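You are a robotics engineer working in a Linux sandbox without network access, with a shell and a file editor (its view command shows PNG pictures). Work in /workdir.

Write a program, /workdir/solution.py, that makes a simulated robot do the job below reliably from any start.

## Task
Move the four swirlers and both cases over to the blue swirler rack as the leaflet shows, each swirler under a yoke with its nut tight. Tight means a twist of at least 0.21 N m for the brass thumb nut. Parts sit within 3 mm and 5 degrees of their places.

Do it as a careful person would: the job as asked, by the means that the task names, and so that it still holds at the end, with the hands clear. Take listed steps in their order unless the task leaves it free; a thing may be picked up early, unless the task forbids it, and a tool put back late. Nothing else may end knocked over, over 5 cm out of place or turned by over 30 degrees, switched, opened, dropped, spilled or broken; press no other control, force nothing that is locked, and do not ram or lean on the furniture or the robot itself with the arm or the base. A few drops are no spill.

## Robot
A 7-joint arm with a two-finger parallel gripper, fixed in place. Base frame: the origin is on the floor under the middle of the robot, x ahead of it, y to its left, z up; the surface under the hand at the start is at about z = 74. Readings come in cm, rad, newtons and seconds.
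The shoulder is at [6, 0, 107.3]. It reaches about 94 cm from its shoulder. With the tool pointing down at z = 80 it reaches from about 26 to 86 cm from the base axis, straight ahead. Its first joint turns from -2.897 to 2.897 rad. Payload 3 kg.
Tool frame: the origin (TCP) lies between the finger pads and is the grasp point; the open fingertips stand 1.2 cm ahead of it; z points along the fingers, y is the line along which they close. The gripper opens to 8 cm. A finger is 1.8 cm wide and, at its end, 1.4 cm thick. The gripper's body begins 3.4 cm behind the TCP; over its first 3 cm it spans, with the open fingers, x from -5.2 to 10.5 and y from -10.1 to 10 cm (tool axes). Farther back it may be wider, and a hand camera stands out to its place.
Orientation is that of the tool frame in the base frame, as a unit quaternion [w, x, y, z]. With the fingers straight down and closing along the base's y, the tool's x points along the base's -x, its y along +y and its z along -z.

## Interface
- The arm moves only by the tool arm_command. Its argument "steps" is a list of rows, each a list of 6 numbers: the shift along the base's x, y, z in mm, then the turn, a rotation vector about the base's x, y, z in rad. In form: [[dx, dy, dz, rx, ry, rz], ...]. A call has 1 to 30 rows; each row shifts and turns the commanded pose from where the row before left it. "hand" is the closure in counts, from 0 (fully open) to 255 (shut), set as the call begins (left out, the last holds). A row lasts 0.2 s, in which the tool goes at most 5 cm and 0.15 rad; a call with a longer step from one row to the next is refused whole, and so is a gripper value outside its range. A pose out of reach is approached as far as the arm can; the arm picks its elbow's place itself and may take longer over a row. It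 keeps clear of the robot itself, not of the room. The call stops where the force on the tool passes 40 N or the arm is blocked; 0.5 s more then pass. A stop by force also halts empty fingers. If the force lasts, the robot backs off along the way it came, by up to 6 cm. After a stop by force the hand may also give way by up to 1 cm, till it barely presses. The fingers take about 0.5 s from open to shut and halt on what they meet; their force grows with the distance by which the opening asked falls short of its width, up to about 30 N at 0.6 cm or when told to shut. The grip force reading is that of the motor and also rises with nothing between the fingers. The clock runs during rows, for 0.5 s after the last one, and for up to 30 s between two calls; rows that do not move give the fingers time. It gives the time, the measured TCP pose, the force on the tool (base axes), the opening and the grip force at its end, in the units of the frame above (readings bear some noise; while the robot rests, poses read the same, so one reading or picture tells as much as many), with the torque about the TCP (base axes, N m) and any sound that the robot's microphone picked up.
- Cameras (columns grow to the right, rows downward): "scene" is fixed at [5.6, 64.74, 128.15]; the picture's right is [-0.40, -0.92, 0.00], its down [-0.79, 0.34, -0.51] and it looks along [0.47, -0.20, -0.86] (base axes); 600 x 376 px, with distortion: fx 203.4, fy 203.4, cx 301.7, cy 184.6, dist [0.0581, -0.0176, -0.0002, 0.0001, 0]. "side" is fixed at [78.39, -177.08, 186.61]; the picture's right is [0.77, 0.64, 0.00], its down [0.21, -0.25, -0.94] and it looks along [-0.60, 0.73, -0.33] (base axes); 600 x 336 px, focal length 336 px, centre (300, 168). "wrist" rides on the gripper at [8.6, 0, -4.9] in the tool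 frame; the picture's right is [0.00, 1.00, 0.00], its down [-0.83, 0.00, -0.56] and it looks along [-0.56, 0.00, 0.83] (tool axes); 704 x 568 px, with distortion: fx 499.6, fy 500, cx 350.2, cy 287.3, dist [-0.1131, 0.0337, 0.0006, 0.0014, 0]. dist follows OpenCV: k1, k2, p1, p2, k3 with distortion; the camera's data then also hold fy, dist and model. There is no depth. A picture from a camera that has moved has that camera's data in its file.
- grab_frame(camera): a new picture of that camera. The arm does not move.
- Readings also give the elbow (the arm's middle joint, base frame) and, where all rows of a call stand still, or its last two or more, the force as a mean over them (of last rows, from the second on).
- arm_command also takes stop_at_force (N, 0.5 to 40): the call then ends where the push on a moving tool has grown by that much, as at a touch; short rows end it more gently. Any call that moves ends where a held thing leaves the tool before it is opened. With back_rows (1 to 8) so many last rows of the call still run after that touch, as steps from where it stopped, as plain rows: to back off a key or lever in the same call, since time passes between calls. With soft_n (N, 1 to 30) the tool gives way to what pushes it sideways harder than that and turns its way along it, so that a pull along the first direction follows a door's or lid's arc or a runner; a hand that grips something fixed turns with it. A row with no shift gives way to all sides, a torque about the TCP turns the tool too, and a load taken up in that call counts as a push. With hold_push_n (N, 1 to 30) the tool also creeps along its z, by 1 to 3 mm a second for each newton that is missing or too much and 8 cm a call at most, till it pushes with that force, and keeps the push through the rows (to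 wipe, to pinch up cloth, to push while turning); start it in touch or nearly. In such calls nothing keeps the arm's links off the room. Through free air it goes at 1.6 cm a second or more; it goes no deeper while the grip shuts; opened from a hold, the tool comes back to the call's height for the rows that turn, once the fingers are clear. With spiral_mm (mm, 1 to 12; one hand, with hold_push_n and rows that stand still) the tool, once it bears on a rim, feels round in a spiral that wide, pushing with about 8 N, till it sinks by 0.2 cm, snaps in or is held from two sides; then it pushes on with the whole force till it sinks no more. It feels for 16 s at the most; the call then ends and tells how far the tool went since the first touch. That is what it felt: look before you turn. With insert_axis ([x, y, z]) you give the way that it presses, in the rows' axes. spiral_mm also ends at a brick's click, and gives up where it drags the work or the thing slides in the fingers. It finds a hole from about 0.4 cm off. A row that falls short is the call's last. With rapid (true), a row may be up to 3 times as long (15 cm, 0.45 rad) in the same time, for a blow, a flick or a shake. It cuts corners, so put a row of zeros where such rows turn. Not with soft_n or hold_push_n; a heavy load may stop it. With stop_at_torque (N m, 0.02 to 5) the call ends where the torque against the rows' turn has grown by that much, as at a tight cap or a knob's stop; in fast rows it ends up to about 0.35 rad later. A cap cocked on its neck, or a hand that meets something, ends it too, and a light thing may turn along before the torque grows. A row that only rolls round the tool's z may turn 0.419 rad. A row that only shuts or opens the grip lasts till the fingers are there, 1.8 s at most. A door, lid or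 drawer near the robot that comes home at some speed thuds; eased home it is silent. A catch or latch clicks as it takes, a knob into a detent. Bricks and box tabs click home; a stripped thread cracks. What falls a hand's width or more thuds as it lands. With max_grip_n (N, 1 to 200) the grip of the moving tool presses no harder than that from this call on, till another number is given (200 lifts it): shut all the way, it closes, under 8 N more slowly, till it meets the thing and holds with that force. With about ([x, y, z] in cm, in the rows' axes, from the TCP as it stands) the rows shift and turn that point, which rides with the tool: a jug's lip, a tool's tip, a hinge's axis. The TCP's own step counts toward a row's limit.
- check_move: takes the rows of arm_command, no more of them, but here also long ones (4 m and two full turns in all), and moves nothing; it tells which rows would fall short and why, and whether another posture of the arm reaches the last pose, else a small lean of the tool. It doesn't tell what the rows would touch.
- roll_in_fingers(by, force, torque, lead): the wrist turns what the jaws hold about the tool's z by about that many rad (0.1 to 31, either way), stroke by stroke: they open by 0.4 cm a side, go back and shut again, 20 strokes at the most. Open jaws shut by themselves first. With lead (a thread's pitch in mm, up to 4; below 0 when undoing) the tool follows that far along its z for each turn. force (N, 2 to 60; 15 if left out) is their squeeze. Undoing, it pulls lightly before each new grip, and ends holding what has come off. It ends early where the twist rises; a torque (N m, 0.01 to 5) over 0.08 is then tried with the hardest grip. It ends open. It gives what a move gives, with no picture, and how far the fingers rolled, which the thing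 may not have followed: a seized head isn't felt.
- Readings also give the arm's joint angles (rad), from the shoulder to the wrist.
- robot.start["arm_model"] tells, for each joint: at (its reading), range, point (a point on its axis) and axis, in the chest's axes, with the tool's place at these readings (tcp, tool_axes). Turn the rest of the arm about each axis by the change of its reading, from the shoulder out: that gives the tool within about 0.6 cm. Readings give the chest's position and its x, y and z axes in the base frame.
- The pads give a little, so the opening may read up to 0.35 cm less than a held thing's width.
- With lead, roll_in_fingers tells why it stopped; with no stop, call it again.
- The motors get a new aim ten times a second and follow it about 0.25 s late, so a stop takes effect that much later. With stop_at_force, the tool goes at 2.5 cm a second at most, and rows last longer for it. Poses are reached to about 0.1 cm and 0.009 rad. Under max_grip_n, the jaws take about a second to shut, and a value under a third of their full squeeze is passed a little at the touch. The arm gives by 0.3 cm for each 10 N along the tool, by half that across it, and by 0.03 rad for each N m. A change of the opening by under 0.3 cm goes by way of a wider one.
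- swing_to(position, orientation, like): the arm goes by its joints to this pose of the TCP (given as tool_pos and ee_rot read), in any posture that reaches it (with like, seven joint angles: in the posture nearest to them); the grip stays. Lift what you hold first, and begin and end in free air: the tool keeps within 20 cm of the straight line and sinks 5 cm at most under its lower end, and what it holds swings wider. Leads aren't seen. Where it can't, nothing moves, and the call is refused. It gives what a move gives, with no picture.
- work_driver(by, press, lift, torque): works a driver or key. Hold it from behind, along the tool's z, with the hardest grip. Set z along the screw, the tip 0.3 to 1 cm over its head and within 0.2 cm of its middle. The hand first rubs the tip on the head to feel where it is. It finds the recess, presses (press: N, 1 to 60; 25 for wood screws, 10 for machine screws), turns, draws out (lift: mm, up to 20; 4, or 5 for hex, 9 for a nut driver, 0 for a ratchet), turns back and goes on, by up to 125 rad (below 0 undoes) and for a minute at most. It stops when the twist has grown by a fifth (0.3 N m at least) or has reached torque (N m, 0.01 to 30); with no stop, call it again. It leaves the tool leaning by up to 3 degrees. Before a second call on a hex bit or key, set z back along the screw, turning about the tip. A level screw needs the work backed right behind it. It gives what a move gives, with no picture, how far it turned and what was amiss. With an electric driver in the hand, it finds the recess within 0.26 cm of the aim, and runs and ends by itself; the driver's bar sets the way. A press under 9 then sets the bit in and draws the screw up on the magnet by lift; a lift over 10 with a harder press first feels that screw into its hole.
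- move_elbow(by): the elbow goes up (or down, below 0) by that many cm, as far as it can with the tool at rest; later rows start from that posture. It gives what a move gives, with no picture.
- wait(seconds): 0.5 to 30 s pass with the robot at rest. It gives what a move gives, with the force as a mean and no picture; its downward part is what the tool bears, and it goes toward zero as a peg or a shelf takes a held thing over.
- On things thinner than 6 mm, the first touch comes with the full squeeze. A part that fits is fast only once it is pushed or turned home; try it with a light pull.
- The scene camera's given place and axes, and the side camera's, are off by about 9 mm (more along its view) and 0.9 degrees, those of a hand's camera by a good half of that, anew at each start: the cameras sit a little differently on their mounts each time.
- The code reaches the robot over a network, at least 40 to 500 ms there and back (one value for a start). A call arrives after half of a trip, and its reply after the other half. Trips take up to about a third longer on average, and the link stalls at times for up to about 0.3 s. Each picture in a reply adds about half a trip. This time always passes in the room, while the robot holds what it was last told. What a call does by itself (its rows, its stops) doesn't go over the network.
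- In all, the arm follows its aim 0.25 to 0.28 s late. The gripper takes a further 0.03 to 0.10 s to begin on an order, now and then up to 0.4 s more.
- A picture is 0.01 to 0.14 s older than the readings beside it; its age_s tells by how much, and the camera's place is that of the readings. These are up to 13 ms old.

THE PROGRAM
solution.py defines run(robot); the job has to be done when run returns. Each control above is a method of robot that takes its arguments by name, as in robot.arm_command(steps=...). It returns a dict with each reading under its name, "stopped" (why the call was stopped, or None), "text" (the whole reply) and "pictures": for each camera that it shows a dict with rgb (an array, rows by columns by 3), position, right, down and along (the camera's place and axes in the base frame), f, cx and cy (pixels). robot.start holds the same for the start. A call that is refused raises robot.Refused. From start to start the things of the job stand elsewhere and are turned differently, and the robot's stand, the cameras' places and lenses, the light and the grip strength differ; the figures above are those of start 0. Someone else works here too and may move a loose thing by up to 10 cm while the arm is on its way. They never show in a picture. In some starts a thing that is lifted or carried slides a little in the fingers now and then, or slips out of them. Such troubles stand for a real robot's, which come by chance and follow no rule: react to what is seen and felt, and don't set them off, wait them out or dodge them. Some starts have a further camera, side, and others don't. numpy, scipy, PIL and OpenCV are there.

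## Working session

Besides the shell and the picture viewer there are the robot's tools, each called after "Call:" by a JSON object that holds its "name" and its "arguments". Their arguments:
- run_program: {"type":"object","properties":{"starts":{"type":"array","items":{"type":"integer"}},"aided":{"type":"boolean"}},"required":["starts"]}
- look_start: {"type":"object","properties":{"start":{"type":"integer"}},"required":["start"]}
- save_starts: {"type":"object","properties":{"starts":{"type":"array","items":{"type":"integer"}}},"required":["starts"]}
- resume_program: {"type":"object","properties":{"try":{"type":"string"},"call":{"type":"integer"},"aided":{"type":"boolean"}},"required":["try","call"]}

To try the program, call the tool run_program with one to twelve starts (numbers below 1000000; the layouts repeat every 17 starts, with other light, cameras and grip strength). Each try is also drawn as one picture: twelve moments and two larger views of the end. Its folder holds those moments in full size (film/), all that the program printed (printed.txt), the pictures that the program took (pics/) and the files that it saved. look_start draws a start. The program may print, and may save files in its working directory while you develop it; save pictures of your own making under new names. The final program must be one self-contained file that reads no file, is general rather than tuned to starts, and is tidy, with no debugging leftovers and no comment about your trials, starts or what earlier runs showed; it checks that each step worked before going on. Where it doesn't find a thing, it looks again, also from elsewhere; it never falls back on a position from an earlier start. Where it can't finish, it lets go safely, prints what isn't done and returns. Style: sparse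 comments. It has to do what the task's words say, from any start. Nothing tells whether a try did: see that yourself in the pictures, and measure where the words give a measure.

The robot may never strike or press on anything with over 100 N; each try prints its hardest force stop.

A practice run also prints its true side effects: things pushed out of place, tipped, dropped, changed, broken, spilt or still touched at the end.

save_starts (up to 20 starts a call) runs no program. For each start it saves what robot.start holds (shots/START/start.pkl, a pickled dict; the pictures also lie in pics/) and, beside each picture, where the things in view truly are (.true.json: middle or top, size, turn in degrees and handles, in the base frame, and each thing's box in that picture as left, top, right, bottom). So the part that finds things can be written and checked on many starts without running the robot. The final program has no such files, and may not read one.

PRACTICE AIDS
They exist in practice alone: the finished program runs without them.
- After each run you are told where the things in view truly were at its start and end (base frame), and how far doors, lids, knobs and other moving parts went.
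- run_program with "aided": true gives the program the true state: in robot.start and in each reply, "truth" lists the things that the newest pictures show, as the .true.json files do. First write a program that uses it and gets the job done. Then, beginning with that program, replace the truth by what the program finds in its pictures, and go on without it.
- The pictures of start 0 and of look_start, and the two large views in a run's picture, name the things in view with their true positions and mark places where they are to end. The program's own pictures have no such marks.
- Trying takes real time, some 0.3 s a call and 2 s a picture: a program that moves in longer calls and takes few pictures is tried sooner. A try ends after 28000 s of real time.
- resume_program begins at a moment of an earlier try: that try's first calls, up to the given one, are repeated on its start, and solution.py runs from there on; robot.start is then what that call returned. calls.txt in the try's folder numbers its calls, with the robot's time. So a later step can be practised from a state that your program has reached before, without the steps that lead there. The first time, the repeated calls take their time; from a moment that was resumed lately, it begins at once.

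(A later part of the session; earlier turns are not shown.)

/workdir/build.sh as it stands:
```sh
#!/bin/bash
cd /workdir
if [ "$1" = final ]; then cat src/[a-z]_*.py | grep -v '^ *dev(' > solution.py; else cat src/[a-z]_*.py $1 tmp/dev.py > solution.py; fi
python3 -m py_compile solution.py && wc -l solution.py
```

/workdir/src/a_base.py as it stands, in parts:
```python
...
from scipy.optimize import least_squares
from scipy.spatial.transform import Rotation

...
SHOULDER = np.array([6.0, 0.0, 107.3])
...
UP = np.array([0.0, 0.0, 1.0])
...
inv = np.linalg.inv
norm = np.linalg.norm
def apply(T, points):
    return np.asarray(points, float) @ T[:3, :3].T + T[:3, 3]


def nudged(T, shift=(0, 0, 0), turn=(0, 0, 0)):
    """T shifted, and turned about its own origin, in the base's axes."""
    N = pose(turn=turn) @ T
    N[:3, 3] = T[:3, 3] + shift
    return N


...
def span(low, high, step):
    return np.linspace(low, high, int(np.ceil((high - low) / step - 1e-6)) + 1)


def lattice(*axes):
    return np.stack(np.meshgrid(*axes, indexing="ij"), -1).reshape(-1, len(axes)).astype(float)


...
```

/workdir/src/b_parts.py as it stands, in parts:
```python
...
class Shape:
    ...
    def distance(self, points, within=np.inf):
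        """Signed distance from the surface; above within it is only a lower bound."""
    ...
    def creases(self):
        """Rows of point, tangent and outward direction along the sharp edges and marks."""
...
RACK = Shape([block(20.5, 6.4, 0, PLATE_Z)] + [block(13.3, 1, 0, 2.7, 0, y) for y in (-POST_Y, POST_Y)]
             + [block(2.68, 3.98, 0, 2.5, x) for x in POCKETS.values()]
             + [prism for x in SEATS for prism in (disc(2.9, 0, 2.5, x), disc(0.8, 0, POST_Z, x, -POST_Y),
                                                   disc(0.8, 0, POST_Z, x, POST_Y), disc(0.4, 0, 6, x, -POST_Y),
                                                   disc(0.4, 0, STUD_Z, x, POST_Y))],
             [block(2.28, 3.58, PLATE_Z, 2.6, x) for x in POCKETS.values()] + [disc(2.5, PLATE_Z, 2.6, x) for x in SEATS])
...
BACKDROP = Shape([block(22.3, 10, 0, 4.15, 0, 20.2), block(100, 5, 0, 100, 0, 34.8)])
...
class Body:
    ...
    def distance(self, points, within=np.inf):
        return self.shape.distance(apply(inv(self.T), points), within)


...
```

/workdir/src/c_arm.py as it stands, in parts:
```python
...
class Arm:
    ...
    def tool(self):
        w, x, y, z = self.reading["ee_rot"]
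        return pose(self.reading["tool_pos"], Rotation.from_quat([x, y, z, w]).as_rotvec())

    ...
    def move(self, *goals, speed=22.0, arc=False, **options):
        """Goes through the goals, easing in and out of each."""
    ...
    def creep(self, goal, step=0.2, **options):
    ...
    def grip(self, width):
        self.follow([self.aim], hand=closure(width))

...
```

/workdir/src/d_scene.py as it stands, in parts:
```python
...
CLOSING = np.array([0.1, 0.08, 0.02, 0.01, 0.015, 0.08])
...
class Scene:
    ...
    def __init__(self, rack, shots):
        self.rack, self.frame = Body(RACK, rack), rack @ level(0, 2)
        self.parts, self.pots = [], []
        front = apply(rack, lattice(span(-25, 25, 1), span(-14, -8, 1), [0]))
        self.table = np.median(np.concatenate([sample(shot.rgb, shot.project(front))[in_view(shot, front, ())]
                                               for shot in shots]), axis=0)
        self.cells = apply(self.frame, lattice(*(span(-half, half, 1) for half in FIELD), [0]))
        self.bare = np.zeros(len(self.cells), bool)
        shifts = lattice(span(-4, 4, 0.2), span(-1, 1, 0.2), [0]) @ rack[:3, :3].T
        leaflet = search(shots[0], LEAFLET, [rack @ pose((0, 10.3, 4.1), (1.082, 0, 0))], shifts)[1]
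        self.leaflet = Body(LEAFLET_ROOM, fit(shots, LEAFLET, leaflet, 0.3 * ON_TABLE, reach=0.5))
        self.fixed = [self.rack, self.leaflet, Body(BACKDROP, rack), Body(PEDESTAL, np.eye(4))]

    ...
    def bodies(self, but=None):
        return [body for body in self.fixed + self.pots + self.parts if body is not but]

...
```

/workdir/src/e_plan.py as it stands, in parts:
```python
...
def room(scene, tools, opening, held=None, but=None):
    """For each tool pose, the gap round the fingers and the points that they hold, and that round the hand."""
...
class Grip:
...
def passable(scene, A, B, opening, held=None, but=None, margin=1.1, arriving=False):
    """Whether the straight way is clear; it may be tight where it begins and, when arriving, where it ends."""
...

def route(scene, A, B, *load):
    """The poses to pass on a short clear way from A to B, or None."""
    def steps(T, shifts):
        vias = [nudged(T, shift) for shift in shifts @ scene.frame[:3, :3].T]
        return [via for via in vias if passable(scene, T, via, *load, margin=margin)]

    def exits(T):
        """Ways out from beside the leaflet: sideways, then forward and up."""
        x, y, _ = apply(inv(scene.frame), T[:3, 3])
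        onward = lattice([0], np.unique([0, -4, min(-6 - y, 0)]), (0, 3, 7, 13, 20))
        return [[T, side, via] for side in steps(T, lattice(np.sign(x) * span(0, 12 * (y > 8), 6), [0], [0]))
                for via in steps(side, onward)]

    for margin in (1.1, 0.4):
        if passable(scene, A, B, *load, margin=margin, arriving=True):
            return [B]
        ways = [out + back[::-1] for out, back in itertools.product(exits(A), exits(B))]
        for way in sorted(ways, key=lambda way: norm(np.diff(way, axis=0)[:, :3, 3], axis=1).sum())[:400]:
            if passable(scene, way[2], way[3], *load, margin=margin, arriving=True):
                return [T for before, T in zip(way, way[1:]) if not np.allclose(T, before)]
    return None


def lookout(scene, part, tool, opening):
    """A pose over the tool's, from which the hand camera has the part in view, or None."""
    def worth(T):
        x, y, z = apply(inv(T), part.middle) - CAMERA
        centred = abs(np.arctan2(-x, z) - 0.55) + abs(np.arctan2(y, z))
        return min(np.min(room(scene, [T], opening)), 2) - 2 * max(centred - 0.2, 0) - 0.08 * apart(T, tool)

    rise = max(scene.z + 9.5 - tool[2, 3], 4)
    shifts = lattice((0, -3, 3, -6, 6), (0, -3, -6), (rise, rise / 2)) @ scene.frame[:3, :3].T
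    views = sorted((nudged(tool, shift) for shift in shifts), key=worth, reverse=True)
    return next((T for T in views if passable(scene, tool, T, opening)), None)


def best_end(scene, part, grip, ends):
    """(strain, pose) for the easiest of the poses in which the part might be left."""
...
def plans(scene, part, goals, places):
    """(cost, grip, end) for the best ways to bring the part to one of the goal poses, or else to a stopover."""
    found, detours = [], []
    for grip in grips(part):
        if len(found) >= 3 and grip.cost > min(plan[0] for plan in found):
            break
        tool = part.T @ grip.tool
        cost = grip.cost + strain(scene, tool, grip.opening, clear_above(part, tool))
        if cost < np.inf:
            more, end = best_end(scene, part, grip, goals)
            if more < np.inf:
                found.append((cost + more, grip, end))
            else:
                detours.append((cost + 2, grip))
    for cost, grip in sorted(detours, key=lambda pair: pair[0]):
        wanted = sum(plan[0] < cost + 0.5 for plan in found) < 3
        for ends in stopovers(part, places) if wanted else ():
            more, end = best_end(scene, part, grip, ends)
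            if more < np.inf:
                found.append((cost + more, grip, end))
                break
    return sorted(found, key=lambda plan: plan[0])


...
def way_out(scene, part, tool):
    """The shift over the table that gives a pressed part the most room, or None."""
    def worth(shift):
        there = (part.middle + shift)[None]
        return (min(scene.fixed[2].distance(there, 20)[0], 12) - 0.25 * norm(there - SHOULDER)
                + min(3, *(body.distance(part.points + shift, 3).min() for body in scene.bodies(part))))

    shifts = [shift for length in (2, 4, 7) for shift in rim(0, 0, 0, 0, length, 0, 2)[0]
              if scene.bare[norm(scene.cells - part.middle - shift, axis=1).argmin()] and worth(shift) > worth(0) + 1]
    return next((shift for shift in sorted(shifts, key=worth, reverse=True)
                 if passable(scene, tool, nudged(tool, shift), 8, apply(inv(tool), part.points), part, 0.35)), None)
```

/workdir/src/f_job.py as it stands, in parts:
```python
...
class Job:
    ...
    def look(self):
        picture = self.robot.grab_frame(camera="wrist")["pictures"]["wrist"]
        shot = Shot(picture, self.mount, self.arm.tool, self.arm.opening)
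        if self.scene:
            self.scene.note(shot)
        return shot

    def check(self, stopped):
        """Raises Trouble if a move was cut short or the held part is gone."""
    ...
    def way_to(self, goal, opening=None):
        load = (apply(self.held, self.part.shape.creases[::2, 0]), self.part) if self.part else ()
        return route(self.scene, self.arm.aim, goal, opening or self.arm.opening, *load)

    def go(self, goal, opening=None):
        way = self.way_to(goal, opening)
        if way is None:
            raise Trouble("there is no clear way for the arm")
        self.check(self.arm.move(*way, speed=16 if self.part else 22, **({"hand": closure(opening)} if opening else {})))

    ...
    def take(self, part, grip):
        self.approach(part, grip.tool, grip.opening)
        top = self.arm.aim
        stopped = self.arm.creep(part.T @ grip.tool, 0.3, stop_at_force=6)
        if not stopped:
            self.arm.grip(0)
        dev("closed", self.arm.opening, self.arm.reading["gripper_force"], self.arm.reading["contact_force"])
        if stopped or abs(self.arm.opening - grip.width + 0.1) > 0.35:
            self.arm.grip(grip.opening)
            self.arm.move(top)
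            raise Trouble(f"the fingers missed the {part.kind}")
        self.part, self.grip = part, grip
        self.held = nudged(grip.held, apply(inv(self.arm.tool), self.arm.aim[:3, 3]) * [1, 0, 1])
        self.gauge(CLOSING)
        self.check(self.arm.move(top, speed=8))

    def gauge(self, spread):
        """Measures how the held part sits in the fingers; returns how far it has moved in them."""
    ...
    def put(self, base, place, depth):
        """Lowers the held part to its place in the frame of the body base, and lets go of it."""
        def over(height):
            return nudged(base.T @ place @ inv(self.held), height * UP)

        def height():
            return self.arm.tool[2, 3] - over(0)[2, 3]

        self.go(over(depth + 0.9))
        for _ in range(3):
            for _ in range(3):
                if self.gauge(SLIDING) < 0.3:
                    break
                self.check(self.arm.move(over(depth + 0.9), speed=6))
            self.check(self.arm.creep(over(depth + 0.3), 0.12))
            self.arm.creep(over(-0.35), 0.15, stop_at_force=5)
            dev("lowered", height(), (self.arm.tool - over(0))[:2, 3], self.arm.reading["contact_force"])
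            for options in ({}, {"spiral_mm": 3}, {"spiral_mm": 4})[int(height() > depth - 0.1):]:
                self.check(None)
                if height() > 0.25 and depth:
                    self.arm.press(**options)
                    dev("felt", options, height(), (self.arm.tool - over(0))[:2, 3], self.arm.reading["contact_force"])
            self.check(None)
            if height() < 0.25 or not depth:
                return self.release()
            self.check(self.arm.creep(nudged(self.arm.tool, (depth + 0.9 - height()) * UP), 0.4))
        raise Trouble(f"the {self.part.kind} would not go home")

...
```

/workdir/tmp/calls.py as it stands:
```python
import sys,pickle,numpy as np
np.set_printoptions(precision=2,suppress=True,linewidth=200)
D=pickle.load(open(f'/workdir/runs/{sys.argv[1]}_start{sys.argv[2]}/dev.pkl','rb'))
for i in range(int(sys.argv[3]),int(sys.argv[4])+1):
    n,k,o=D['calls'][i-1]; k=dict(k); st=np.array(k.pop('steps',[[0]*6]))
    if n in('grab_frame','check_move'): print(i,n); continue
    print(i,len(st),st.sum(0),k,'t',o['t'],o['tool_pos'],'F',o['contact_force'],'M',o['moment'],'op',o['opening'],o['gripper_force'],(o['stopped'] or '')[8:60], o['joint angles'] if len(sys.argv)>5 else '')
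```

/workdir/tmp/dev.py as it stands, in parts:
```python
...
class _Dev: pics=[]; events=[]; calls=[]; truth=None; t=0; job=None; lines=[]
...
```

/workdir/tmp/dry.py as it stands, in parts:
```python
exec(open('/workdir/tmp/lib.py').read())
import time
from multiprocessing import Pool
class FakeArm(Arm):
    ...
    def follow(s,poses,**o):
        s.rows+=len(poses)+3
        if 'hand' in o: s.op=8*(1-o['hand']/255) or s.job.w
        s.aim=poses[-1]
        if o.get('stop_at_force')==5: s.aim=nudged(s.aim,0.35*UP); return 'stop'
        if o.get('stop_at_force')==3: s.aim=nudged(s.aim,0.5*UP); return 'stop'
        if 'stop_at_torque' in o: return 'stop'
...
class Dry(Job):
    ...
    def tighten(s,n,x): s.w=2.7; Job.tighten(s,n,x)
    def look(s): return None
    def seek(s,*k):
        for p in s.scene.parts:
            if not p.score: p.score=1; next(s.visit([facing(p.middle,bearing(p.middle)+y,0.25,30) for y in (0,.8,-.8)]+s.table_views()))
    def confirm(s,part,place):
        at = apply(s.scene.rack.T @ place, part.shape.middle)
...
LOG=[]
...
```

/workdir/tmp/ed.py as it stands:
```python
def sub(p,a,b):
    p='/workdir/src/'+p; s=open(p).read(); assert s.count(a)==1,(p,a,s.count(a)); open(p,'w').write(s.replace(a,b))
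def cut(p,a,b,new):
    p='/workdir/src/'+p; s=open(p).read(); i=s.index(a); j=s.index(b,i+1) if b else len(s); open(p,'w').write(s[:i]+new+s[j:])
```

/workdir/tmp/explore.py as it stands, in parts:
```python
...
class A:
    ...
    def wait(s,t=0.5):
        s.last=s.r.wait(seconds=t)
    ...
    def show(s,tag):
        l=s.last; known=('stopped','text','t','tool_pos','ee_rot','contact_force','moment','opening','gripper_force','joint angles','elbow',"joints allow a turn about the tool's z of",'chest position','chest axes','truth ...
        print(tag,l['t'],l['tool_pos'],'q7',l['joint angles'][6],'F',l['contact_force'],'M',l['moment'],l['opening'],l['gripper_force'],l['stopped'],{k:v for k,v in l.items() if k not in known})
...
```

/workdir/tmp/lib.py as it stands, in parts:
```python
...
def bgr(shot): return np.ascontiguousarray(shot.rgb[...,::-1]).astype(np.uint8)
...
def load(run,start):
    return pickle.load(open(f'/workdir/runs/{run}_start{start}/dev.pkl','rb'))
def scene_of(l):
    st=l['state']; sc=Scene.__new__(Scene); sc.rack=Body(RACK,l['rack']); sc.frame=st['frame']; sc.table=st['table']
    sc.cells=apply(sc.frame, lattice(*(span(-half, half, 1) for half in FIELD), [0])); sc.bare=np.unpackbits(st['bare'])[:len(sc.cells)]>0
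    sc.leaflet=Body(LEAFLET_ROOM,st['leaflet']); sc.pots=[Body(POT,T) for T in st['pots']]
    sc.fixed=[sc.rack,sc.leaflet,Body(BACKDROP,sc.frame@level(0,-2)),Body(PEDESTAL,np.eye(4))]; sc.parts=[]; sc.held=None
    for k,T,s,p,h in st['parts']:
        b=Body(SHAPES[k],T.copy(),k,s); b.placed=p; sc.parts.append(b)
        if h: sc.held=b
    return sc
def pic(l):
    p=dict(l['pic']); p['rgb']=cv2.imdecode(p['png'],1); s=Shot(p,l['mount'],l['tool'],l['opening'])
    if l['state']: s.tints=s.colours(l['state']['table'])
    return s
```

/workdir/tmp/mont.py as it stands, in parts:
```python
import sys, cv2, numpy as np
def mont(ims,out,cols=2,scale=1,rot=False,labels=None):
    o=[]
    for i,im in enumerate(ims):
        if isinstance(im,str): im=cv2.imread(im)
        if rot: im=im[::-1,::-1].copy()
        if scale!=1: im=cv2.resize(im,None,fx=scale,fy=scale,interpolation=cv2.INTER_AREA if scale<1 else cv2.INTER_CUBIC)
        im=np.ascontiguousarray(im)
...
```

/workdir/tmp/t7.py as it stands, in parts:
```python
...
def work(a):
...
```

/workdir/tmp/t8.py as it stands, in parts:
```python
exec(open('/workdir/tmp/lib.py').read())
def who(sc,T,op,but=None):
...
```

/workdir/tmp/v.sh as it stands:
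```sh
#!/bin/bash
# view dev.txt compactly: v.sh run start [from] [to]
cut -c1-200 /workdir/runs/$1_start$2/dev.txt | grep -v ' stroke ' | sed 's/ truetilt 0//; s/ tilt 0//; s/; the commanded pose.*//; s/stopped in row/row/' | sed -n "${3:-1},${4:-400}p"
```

```bash
cd /workdir; cat > tmp/show.py <<'E'
exec(open('/workdir/tmp/lib.py').read())
# show.py scale run:start:p,p,p ...
k=float(sys.argv[1]); ims=[]
for a in sys.argv[2:]:
    run,st,ps=a.split(':'); D=load(run,st)
    for p in ps.split(','):
        im=cv2.resize(bgr(pic(D['pics'][int(p)])),None,fx=k,fy=k,interpolation=cv2.INTER_AREA); im=(255*(im/255.)**0.75).astype(np.uint8)
        cv2.putText(im,f'{st}:{p}',(4,16),0,0.5,(0,255,255),1); ims.append(im)
n=min(len(ims),int(1750//ims[0].shape[1])); ims+=[ims[0]*0]*(-len(ims)%n)
cv2.imwrite('/workdir/tmp/o.png',np.vstack([np.hstack(ims[i:i+n]) for i in range(0,len(ims),n)]))
E
tmp/v.sh 015 0 | sed -n '29,42p' | cut -c1-140; tmp/v.sh 015 6 | sed -n '22,38p' | cut -c1-140; python3 tmp/show.py 0.6 015:0:35,36 015:6:30,31
```

```text
137s c84 p28 spot 0.83 0.01 | swirler [-30.48 14.78 3.08] err [-0.03 0.03 -0.00]
142s c86 p28 closed 2.58 29.50 [-0.80 -0.30 -0.30]
142s c87 p29 gauge 0.84 0.10 | swirler [-30.49 14.85 3.09] tilt 1 err [0.01 0.08 0.00]
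149s c90 p30 gauge 0.90 0.09 | swirler [-10.26 0.08 6.40] err [0.06 0.04 0.01] truetilt 1
153s c92 p30 lowered 0.97 [0.04 0.04] [-1.20 -1.30 0.10]
156s c93 p30 NOTE row 6: it sank and bears again, or is held from two sides
156s c93 p30 felt {'spiral_mm': 3} 0.03 [-0.03 0.13] [1.00 -0.70 -0.60]
162s c98 p31 confirm 0.70 0.06 | swirler [-10.26 0.02 4.58] err [0.05 -0.02 -0.00]
162s c99 p31 plan 0.02 [36.22 0.72 75.41 0.20 -0.00 -0.00] 3.80 | yoke [11.29 -14.41 0.50]
165s c101 p32 spot 0.85 0.05 | yoke [11.26 -14.37 0.50] err [-0.01 -0.01 0.01] dyaw -0.1
167s c103 p33 spot 0.81 0.02 | yoke [11.26 -14.38 0.50] err [-0.02 -0.02 0.01] dyaw -0.1
170s c105 p33 closed 3.72 30.10 [0.00 -0.30 -0.40]
170s c106 p34 gauge 0.83 0.05 | yoke [11.34 -14.35 0.51] tilt 1 err [0.05 0.04 0.02] dyaw -0.1
176s c108 p34 NOTE row 12: the held thing left the tool
122s c71 p25 gauge 0.92 0.10 | swirler [-3.52 -0.09 6.66] err [-0.06 -0.08 0.09]
128s c73 p25 lowered 0.08 [-0.06 0.00] [0.00 -1.10 0.40]
134s c78 p26 confirm 0.71 0.06 | swirler [-3.45 -0.03 4.58] err [-0.05 0.01 0.01]
134s c79 p26 plan 0.61 [84.50 1.32 79.20 -0.01 -0.00 -0.40] 2.60 | swirler [-39.04 17.29 3.08]
140s c81 p27 spot 0.92 0.02 | swirler [-39.04 17.31 3.08] err [-0.01 -0.04 0.01]
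142s c83 p28 spot 0.90 0.02 | swirler [-39.06 17.31 3.08] err [-0.02 -0.02 0.01]
147s c85 p28 closed 2.59 31.80 [0.60 -0.10 0.40]
147s c86 p29 gauge 0.90 0.05 | swirler [-39.06 17.32 3.10] err [-0.01 -0.01 0.02]
154s c88 p29 TROUBLE the swirler slipped out of the fingers
156s c90 p30 seek swirler 1
161s c92 p31 seek swirler 1
168s c94 p32 seek swirler 1
174s c96 p33 seek swirler 0
174s c96 p33 plan inf None None | swirler [-50.90 21.49 2.19] tilt 108
174s c96 p33 TROUBLE the swirler is out of the hand's reach
174s c96 p33 plan inf None None | swirler [-50.90 21.49 2.19] tilt 108
174s c96 p33 TROUBLE the swirler is out of the hand's reach
```

View /workdir/tmp/o.png

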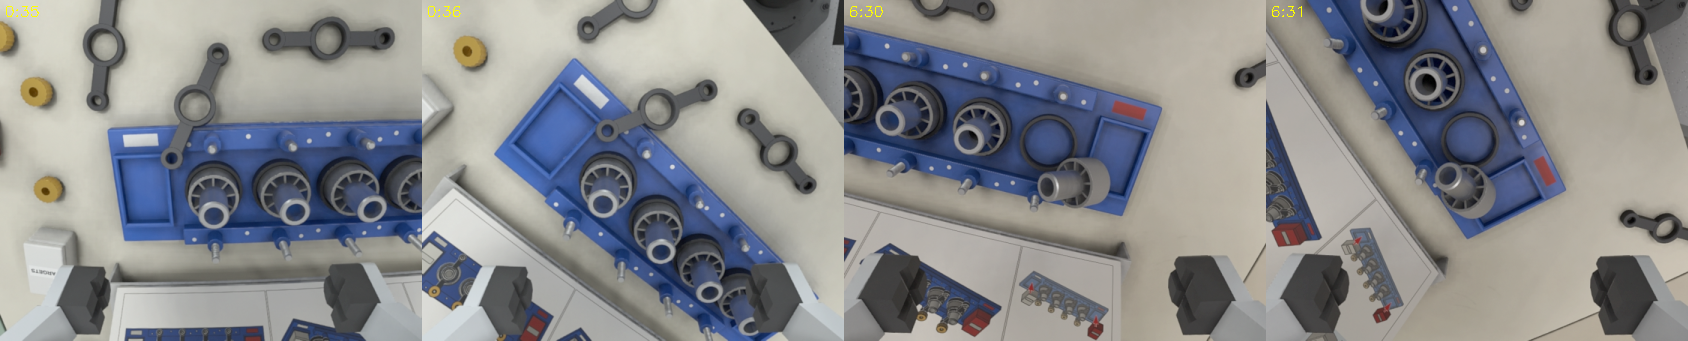

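```bash
cd /workdir; tmp/v.sh 015 11 | grep -A22 '771s c445 p68 draw' | grep -E 'spot|plan|seek' | cut -c1-130; echo; tmp/v.sh 015 7 | grep -A14 ' draw ' | grep -E 'spot|plan|seek'| cut -c1-130;  echo; tmp/v.sh 015 4 | grep -A7 ' draw ' | grep -E 'spot|plan|seek'| cut -c1-130; tmp/v.sh 015 3 | grep -B4 -A5 'gauge 0.00' | cut -c1-130; python3 tmp/show.py 0.6 015:11:70,77 015:7:70,71
```

```text
796s c447 p69 spot 0.89 0.02 | nut [24.13 25.66 0.80] err [-0.01 -0.03 0.00]
798s c449 p70 spot 0.91 0.04 | nut [24.13 25.71 0.80] err [0.02 -0.00 0.00]
807s c454 p71 spot 0.91 0.50 | nut [25.19 24.64 0.80] err [0.02 0.10 0.00]
807s c454 p71 plan inf None None | nut [25.19 24.64 0.80]
816s c457 p72 spot 0.95 0.09 | nut [25.23 24.56 0.80] err [-0.02 0.01 0.00]
818s c459 p73 spot 0.84 0.06 | nut [25.22 24.62 0.80] err [0.02 0.06 0.00]
826s c464 p74 spot 0.89 0.07 | nut [26.00 22.85 0.80] err [0.01 0.05 0.00]
826s c464 p74 plan inf None None | nut [26.00 22.85 0.80]
837s c467 p75 spot 0.90 0.05 | nut [26.04 22.81 0.80] err [0.02 0.00 0.00]
839s c469 p76 spot 0.88 0.05 | nut [25.99 22.82 0.80] err [-0.01 0.04 0.00]
851s c474 p77 spot 0.00 0.00 | nut [32.56 20.39 0.80] err [1.30 -3.03 0.00]
863s c476 p78 seek nut 1
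865s c478 p79 seek nut 1
868s c480 p80 seek nut 1

815s c445 p69 spot 0.96 0.10 | nut [27.96 17.88 0.80] err [-0.05 -0.07 0.01]
817s c447 p70 spot 0.89 0.02 | nut [27.97 17.88 0.80] err [-0.04 -0.09 0.01]
830s c452 p71 spot 0.55 0.89 | nut [33.02 12.60 0.80] err [0.77 -0.68 0.01]
830s c454 p71 plan 1.58 [83.13 0.43 75.67 -0.69 -0.00 -0.40] 2.80 | nut [33.02 12.60 0.80]
842s c456 p72 spot 0.96 0.98 | nut [32.03 12.58 0.80] err [0.06 -0.00 0.01]
842s c457 p72 plan 1.29 [82.79 0.44 75.62 -0.70 -0.00 -0.30] 2.80 | nut [32.03 12.58 0.80]
846s c459 p73 spot 0.93 0.01 | nut [32.05 12.57 0.80] err [0.07 -0.02 0.01]
848s c461 p74 spot 0.93 0.01 | nut [32.05 12.58 0.80] err [0.07 -0.02 0.01]

1054s c592 p84 spot 0.84 0.02 | pin case [25.47 14.80 1.88] err [-0.06 -0.06 -0.00] dyaw 0.6
1055s c594 p85 spot 0.77 0.02 | pin case [25.46 14.80 1.88] err [-0.07 -0.06 -0.00] dyaw 0.7
1068s c599 p86 spot 0.82 0.18 | pin case [31.86 12.34 1.88] err [-0.08 -0.02 -0.00] dyaw 0.5
1068s c600 p86 plan 1.12 [71.52 0.46 77.62 2.08 0.00 -0.00] 7 | pin case [31.86 12.34 1.88]
1071s c602 p87 spot 0.85 0.08 | pin case [31.92 12.32 1.88] err [-0.05 -0.07 -0.00] dyaw 0.3
691s c366 p65 plan 0.03 [55.92 0.60 75.41 0.19 -0.00 -0.00] 2.80 | nut [24.67 -0.43 0.80]
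696s c368 p66 spot 0.91 0.05 | nut [24.64 -0.39 0.80] err [-0.02 -0.05 0.01]
698s c370 p67 spot 0.90 0.04 | nut [24.63 -0.43 0.80] err [-0.06 -0.07 0.01]
703s c372 p67 closed 2.70 38.50 [-0.60 -0.30 -0.60]
703s c373 p68 gauge 0.00 0.00 | nut [24.57 -0.45 0.79] err [-0.01 -0.04 0.00]
710s c376 p69 gauge 0.91 0.14 | nut [-3.34 5.33 8.63] tilt 1 err [-0.03 -0.04 0.04]
715s c378 p69 lowered 0.09 [0.02 0.02] [0.50 -0.40 0.60]
722s c383 p70 confirm 0.96 0.04 | nut [-3.40 5.24 7.00] err [-0.03 0.03 0.01]
856s c452 p70 twist -0.15 -0.40 row 9: the torque grew by the amount as
858s c455 p70 plan 2.40 [79.87 0.61 76.04 -0.10 0.14 -0.20] 2.80 | nut [28.39 23.39 0.80]
```

View /workdir/tmp/o.png

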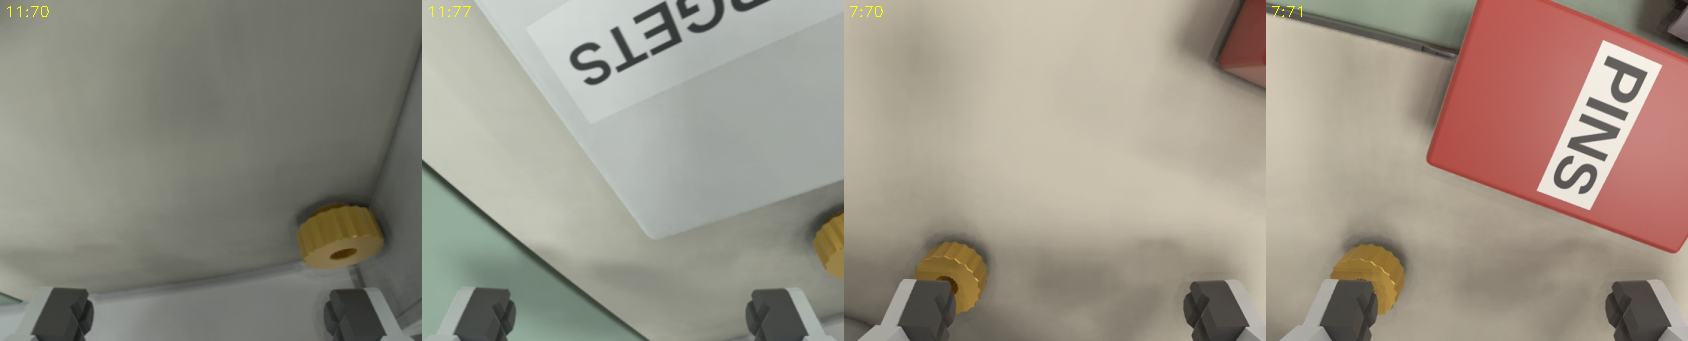

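```bash
cd /workdir; python3 tmp/calls.py 015 1 328 334 | cut -c1-170; grep -E '^ *(329|330|333)\b' runs/015_start1/calls.txt | cut -c1-150; head -3 runs/015_start1/calls.txt | cut -c1-150; cat > tmp/x_twist.py <<'E'


def run(robot):
    job=Job(robot); arm=job.arm; T0=arm.tool
    def nut():
        job.look(); t=min((t for t in _Dev.truth if 'nut' in t['name']),key=lambda t:norm(t['centre']-arm.tool[:3,3])); return t['yaw']
    def turn(a,**k):
        s=arm.follow([nudged(arm.aim,turn=a*UP)],**k); return round(arm.reading['moment'][2],2)
    print('nut',nut())
    print('back',[(turn(0.02),nut()) for i in range(12)])
    print('fwd',[(turn(-0.05),nut()) for i in range(18)])
    print('wait',[robot.wait(seconds=0.5)['moment'][2] for i in range(5)])
    arm.grip(3.6); print(nut()); arm.grip(0); print(nut())
    print('back',[(turn(0.02),nut()) for i in range(14)])
    arm.grip(3.6); arm.move(nudged(arm.aim,turn=0.6*UP)); arm.grip(0)
    s=arm.creep(nudged(arm.aim,turn=-0.9*UP),stop_at_torque=0.3,back_rows=1); print(s,arm.reading['moment'],nut())
E
./build.sh tmp/x_twist.py
```

```text
328 4 [0.  0.  0.  0.  0.  1.2] {'hand': 140} t 702.6 [59.92, -0.26, 81.07] F [-0.3, 1.0, 0.1] M [-0.03, -0.03, -0.03] op 3.67 0.1  
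329 4 [ 0.   0.   0.   0.   0.  -1.2] {'hand': 255, 'stop_at_torque': 0.12} t 704.7 [59.95, -0.31, 81.07] F [0.2, 0.7, -0.4] M [0.08, -0.01, -0.04] op 2.71 22.1 in row 4:
330 1 [0. 0. 0. 0. 0. 0.] {'hand': 140} t 706.0 [59.95, -0.32, 81.07] F [-0.1, -0.3, 0.3] M [-0.02, 0.01, 0.02] op 3.6 0.0  
331 7 [ 0.07 -0.17 -0.4   0.    0.    0.62] {} t 708.4 [59.91, -0.27, 81.09] F [-0.9, 1.0, -0.2] M [0.03, 0.01, 0.02] op 3.6 0.0  
332 1 [0. 0. 0. 0. 0. 0.] {'hand': 255} t 709.8 [59.93, -0.29, 81.1] F [0.6, -1.1, -0.2] M [-0.08, -0.05, -0.05] op 2.77 22.5  
333 20 [ 0.  0.  0.  0.  0. -1.] {'stop_at_torque': 0.32} t 714.5 [59.9, -0.3, 81.12] F [0.7, 1.0, 1.4] M [-0.09, 0.01, -0.03] op 2.7 21.9 in row 13: the torque grew by t
334 1 [0. 0. 0. 0. 0. 0.] {'hand': 134} t 715.9 [59.93, -0.27, 81.12] F [0.4, 0.4, 0.3] M [0.0, 0.02, 0.02] op 3.81 0.0  
329 704.7 s arm_command
330 706.0 s arm_command
333 714.5 s arm_command
1 2.3 s arm_command
2 2.8 s grab_frame
3 5.1 s arm_command
1466 solution.py
```

Call:
{"name": "resume_program", "arguments": {"try": "015_start1", "call": 333, "aided": true}}

```text
start 1: the program ran to its end; ended at 818 s after 102 calls; force stops 0; side effects: sr nut0 is still touched; picture: runs/016_start1/film.png
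truly, at the start (base frame, cm): small swirler middle [48.4, 42.7, 77.1], turned 78.0 degrees; neck yoke middle [39.5, 32.1, 74.5], turned 155.0 degrees; small swirler middle [59.8, 36.4, 77.1], turned -132.0 degrees; neck yoke middle [43.1, 16.9, 74.5], turned 9.0 degrees; small swirler middle [71.1, 41.9, 77.1], turned -163.0 degrees; neck yoke middle [43.6, 2.0, 74.5], turned 10.0 degrees; small swirler middle [39.1, 47.0, 77.1], turned -66.0 degrees; neck yoke middle [45.8, -23.8, 74.5], turned -32.0 degrees; pin case middle [69.8, -18.6, 75.9], turned 44.0 degrees; target case middle [67.2, -29.4, 75.9], turned 136.0 degrees; brass thumb nut middle [35.8, 5.4, 74.8], turned -110.0 degrees; brass thumb nut middle [57.7, -17.0, 74.8], turned 151.0 degrees; brass thumb nut middle [39.8, -9.2, 74.8], turned -82.0 degrees; brass thumb nut middle [36.2, -20.3, 74.8], turned -136.0 degrees; blue swirler rack middle [54.8, 9.8, 77.4], turned -90.0 degrees; leaflet middle [74.7, 9.8, 91.3], turned -90.0 degrees
truly, at the end (base frame, cm): small swirler middle [54.7, 6.5, 78.6], turned 32.0 degrees; neck yoke middle [54.7, 6.4, 79.0], turned 90.0 degrees; small swirler middle [54.7, 13.3, 78.6], turned -131.0 degrees; neck yoke middle [54.7, 13.3, 79.0], turned -90.0 degrees; small swirler middle [54.8, 20.1, 78.6], turned 172.0 degrees; neck yoke middle [54.8, 20.1, 79.0], turned 90.0 degrees; small swirler middle [54.7, -0.3, 78.6], turned -111.0 degrees; neck yoke middle [54.7, -0.4, 79.0], turned -90.0 degrees; pin case middle [69.8, -18.6, 75.9], turned 44.0 degrees; target case middle [67.2, -29.4, 75.9], turned 136.0 degrees; brass thumb nut middle [59.9, -0.3, 80.3], turned -124.0 degrees; brass thumb nut middle [57.7, -17.0, 74.8], turned 151.0 degrees;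 brass thumb nut middle [39.8, -9.2, 74.8], turned -82.0 degrees; brass thumb nut middle [36.2, -20.3, 74.8], turned -136.0 degrees; blue swirler rack middle [54.7, 9.9, 77.4], turned -90.0 degrees; leaflet middle [74.7, 9.8, 91.3], turned -90.0 degrees
nut -125.0
back [(-0.14, -125.0), (-0.22, -124.0), (-0.23, -124.0), (-0.21, -123.0), (-0.12, -121.0), (-0.14, -121.0), (-0.16, -119.0), (-0.12, -118.0), (-0.03, -117.0), (-0.1, -116.0), (-0.07, -115.0), (-0.03, -114.0)]
fwd [(0.15, -116.0), (0.14, -119.0), (0.24, -121.0), (0.26, -123.0), (0.33, -125.0), (0.18, -126.0), (0.11, -126.0), (0.11, -126.0), (0.16, -126.0), (0.1, -126.0), (0.12, -127.0), (0.21, -127.0), (0.28, -127.0), (0.25, -127.0), (0.18, -127.0), (0.22, -128.0), (0.12, -128.0), (0.12, -128.0)]
wait [-0.05, -0.07, 0.04, 0.04, -0.07]
-128.0
-128.0
back [(-0.08, -127.0), (-0.16, -127.0), (-0.17, -127.0), (-0.22, -127.0), (-0.2, -126.0), (-0.21, -126.0), (-0.17, -126.0), (-0.13, -125.0), (-0.11, -125.0), (-0.13, -125.0), (-0.15, -125.0), (-0.06, -124.0), (-0.06, -124.0), (-0.05, -124.0)]
*k); j=_Dev.job
           ~~~~~~~~~~~~^^
Refused: back_rows goes with stop_at_force, without extend_with, and is less than the rows
```

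```bash
cd /workdir; python3 - <<'E'
exec(open('/workdir/tmp/ed.py').read())
sub('a_base.py','from scipy.spatial.transform','from scipy.sparse.csgraph import dijkstra\nfrom scipy.spatial.transform')
cut('e_plan.py','def route(','def lookout(','''def waypoints(scene, A, B, held):
    """Poses round both ends of a move and, for a carried part, round the rack."""
    def shifted(T, shifts):
        return [nudged(T, shift) for shift in shifts @ scene.rack.T[:3, :3].T if shift.any()]

    found, into = [], inv(scene.rack.T)
    for T in (A, B):
        x, y, _ = (into @ T)[:3, 3]
        found += shifted(T, lattice(np.sign(x) * span(0, 12 * (y > 10), 6), np.unique([0, -4, min(-4 - y, 0)]), (0, 3, 7, 13, 20)))
    if held is not None:
        points = apply(into @ B, held)
        side = np.sign((into @ A)[0, 3])
        x, y = side * (RACK.high[0] + 1.5 - (side * points[:, 0]).min()), RACK.low[1] - 1.5 - points[:, 1].max()
        heights = np.r_[np.array([1.3, 3, 5.2]) - points[:, 2].min(), 0, 1.2]
        found += shifted(B, lattice((0, x), (0, y), heights)) + shifted(A, lattice((-7, 0, 7), (-7, 7), [0]))
    return found


def route(scene, A, B, opening, held=None, but=None):
    """The poses to pass on a clear way from A to B, or None. Parts are carried low and beside the work."""
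    poses = [A, B] + waypoints(scene, A, B, held)
    spots = np.array([apply(inv(scene.rack.T) @ T, np.zeros(3) if held is None else held.mean(0)) for T in poses])
    lengths = norm(spots[:, None] - spots, axis=2)
    if held is not None:
        x, y, z = np.linspace(spots[:, None], spots, 25).T
        lengths *= np.mean(1 + 0.2 * z + 6 * ((abs(x) < RACK.high[0] + 2) & (y > RACK.low[1] - 2)), axis=2)
    clearance = np.min(room(scene, poses, opening, held, but), axis=0)
    for margin in (1.1, 0.4):
        usable = np.r_[True, True, clearance[2:] > margin]
        costs, clear = (lengths + 5) * np.outer(usable, usable), set()
        for _ in range(250):
            onward, way = dijkstra(costs, indices=1, return_predecessors=True)[1], [0]
            if onward[0] < 0:
                break
            while way[-1] != 1:
                way.append(onward[way[-1]])
            for i, j in zip(way, way[1:]):
                if (i, j) not in clear and not passable(scene, poses[i], poses[j], opening, held, but, margin, j == 1):
                    costs[i, j] = costs[j, i] = 0
                    break
                clear.add((i, j))
            else:
                return [poses[i] for i in way[1:]]
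    return None


''')
sub('e_plan.py','for length in (2, 4, 7)','for length in (2, 4)')
cut('e_plan.py','    def worth(shift):\n        there','    shifts = [shift for length','''    def worth(shift):
        there = np.array([[*(part.middle + shift)[:2], scene.z + 3]])
        return (sum(min(body.distance(there, 20)[0], 12) for body in (scene.rack, scene.backdrop))
                + min(2, *(body.distance(part.points + shift, 3).min() for body in scene.bodies(part)))
                - 0.25 * max(norm(there - SHOULDER), 65))

''')
sub('e_plan.py','if scene.bare[norm(scene.cells - part.middle - shift, axis=1).argmin()] and worth','if scene.bare[norm(scene.cells - part.middle - shift, axis=1) < 4.5].mean() > 0.6 and worth')
sub('d_scene.py','''        self.fixed = [self.rack, self.leaflet, Body(BACKDROP, rack), ''','''        self.backdrop = Body(BACKDROP, rack)
        self.fixed = [self.rack, self.leaflet, self.backdrop, ''')
sub('e_plan.py','best_end(scene, part, grip, goals)','best_end(scene, part, grip, goals * (grip.width > 2.2))')
sub('f_job.py','''        self.gauge(CLOSING)
        self.check(self.arm.move(top, speed=8))
''','''        self.gauge(CLOSING)
''')
sub('f_job.py','''        load = (apply(self.held, self.part.shape.creases[::2, 0]), self.part) if self.part else ()
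        return route(self.scene, self.arm.aim, goal, opening or self.arm.opening, *load)
''','''        if not self.part:
            return route(self.scene, self.arm.aim, goal, opening)
        lifted, load = nudged(self.arm.aim, 1.3 * UP), apply(self.held, self.part.shape.creases[::2, 0])
        way = route(self.scene, lifted, goal, self.arm.opening, load, self.part)
        return way and [lifted] + way
''')
sub('f_job.py','self.go(over(depth + 0.9))','self.go(over(max(depth + 0.9, 1.3)))')
E
sed -i 's/sc.parts=\[\]; sc.held=None/sc.backdrop=sc.fixed[2]; sc.parts=[]; sc.held=None/' tmp/lib.py
python3 - <<'E'
s=open('/workdir/tmp/dry.py').read()
s=s.replace("    def look(s): return None","""    def look(s): return None
    def way_to(s,g,o=None):
        t=time.time(); w=Job.way_to(s,g,o)
        if s.part and w and os.environ.get('WAYS') or time.time()-t>4: LOG.append(f'    way {s.part and s.part.kind} {time.time()-t:.1f}s '+' '.join(','.join(map(str,apply(inv(s.scene.rack.T),T[:3,3]).round().astype(int))) for T in w or ()))
        return w""").replace("import time","import time,os")
open('/workdir/tmp/dry.py','w').write(s)
E
export OMP_NUM_THREADS=1 OPENBLAS_NUM_THREADS=1; WAYS=1 python3 tmp/dry.py 1 3 2>&1 | tail -50
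```

```text
layout 1 50s rows 2025
    way swirler 1.3s -37,-16,6 -30,-23,6 10,-4,16 10,0,10 10,0,9
    way swirler 0.6s -33,-6,6 -24,0,10 3,0,9
    way swirler 0.4s -27,5,6 -24,0,10 -3,0,9
    way swirler 0.6s -32,16,6 -38,12,6 -24,0,10 -10,0,9
    way yoke 0.5s 34,-9,3 24,0,11 10,0,10
    way yoke 0.3s -22,-15,3 3,-14,11 3,0,10
  yoke [ -7. -12.] cost 2.17 [-1.29 -0.   -0.4 ] w 3.8
    way yoke 0.5s -7,-12,3 -7,-12,10 -3,0,11 -3,0,10
  yoke [  8. -11.] cost 5.75 [-1.6   0.07 -0.3 ] w 2
  draw 0.0 [37.02  0.23 76.27  0.03 -0.   -0.  ] [-4.  0.  0.]
    way yoke 0.3s 8,-15,3 -10,-14,11 -10,0,10
    way nut 0.5s 4,-19,3 10,1,12 10,5,9
    way nut 0.4s 19,-15,3 3,-9,10 3,-4,12 3,5,9
    way nut 0.4s 30,-19,3 -3,-9,4 -3,-9,9 -3,-4,12 -3,5,9
    way nut 0.6s 27,3,3 27,-4,3 23,-9,3 -10,-9,9 -10,-4,12 -10,5,9
    way target case 0.3s 39,12,5 24,0,8 17,0,7
  pin case [28. 15.] cost 1.26 [-0.51 -0.    0.1 ] w 4.4
    way pin case 0.5s 30,16,5 36,12,5 24,-10,5 -17,-10,5 -17,-10,8 -17,2,7
layout 3 42s rows 2059
    way swirler 0.9s -27,-6,6 -24,0,10 10,0,9
    way swirler 0.8s -28,5,6 -24,0,10 3,0,9
    way swirler 0.5s -37,0,6 -24,0,10 -3,0,9
  swirler [-30.  14.] cost 1.11 [-1.06  0.   -0.4 ] w 2.6
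    way swirler 0.3s -30,14,6 -24,0,10 -10,0,9
    way yoke 0.4s 7,-15,3 10,-14,11 10,0,10
    way yoke 0.4s -7,-15,3 3,-14,11 3,0,10
    way yoke 0.3s -23,-13,3 -3,-14,11 -3,0,10
  yoke [ 24. -13.] cost 2.84 [-1.44 -0.   -0.1 ] w 1.26
    way yoke 0.4s 21,-13,3 21,-17,6 -21,-17,3
    way yoke 0.4s -23,-15,3 -10,-14,11 -10,0,10
    way nut 0.8s 20,-19,3 10,-9,10 10,-4,12 10,5,9
    way nut 1.1s 37,-7,3 23,5,9 3,5,10 3,5,9
    way nut 0.9s 25,-1,3 25,-5,10 23,-9,7 -3,-9,9 -3,-4,12 -3,5,9
    way None 4.3s 28,-4,17 34,23,7 28,23,4
  nut [28. 23.] cost 2.86 [-0.12  0.14 -0.2 ] w 2.8
    way nut 1.3s 28,23,3 40,19,6 23,-9,7 -10,-9,10 -10,-4,13 -10,5,10
    way pin case 0.9s 26,-7,5 24,-11,5 19,-14,5 -17,-11,8 -17,0,7
    way target case 0.7s 32,15,5 38,11,5 24,0,8 17,0,7
```

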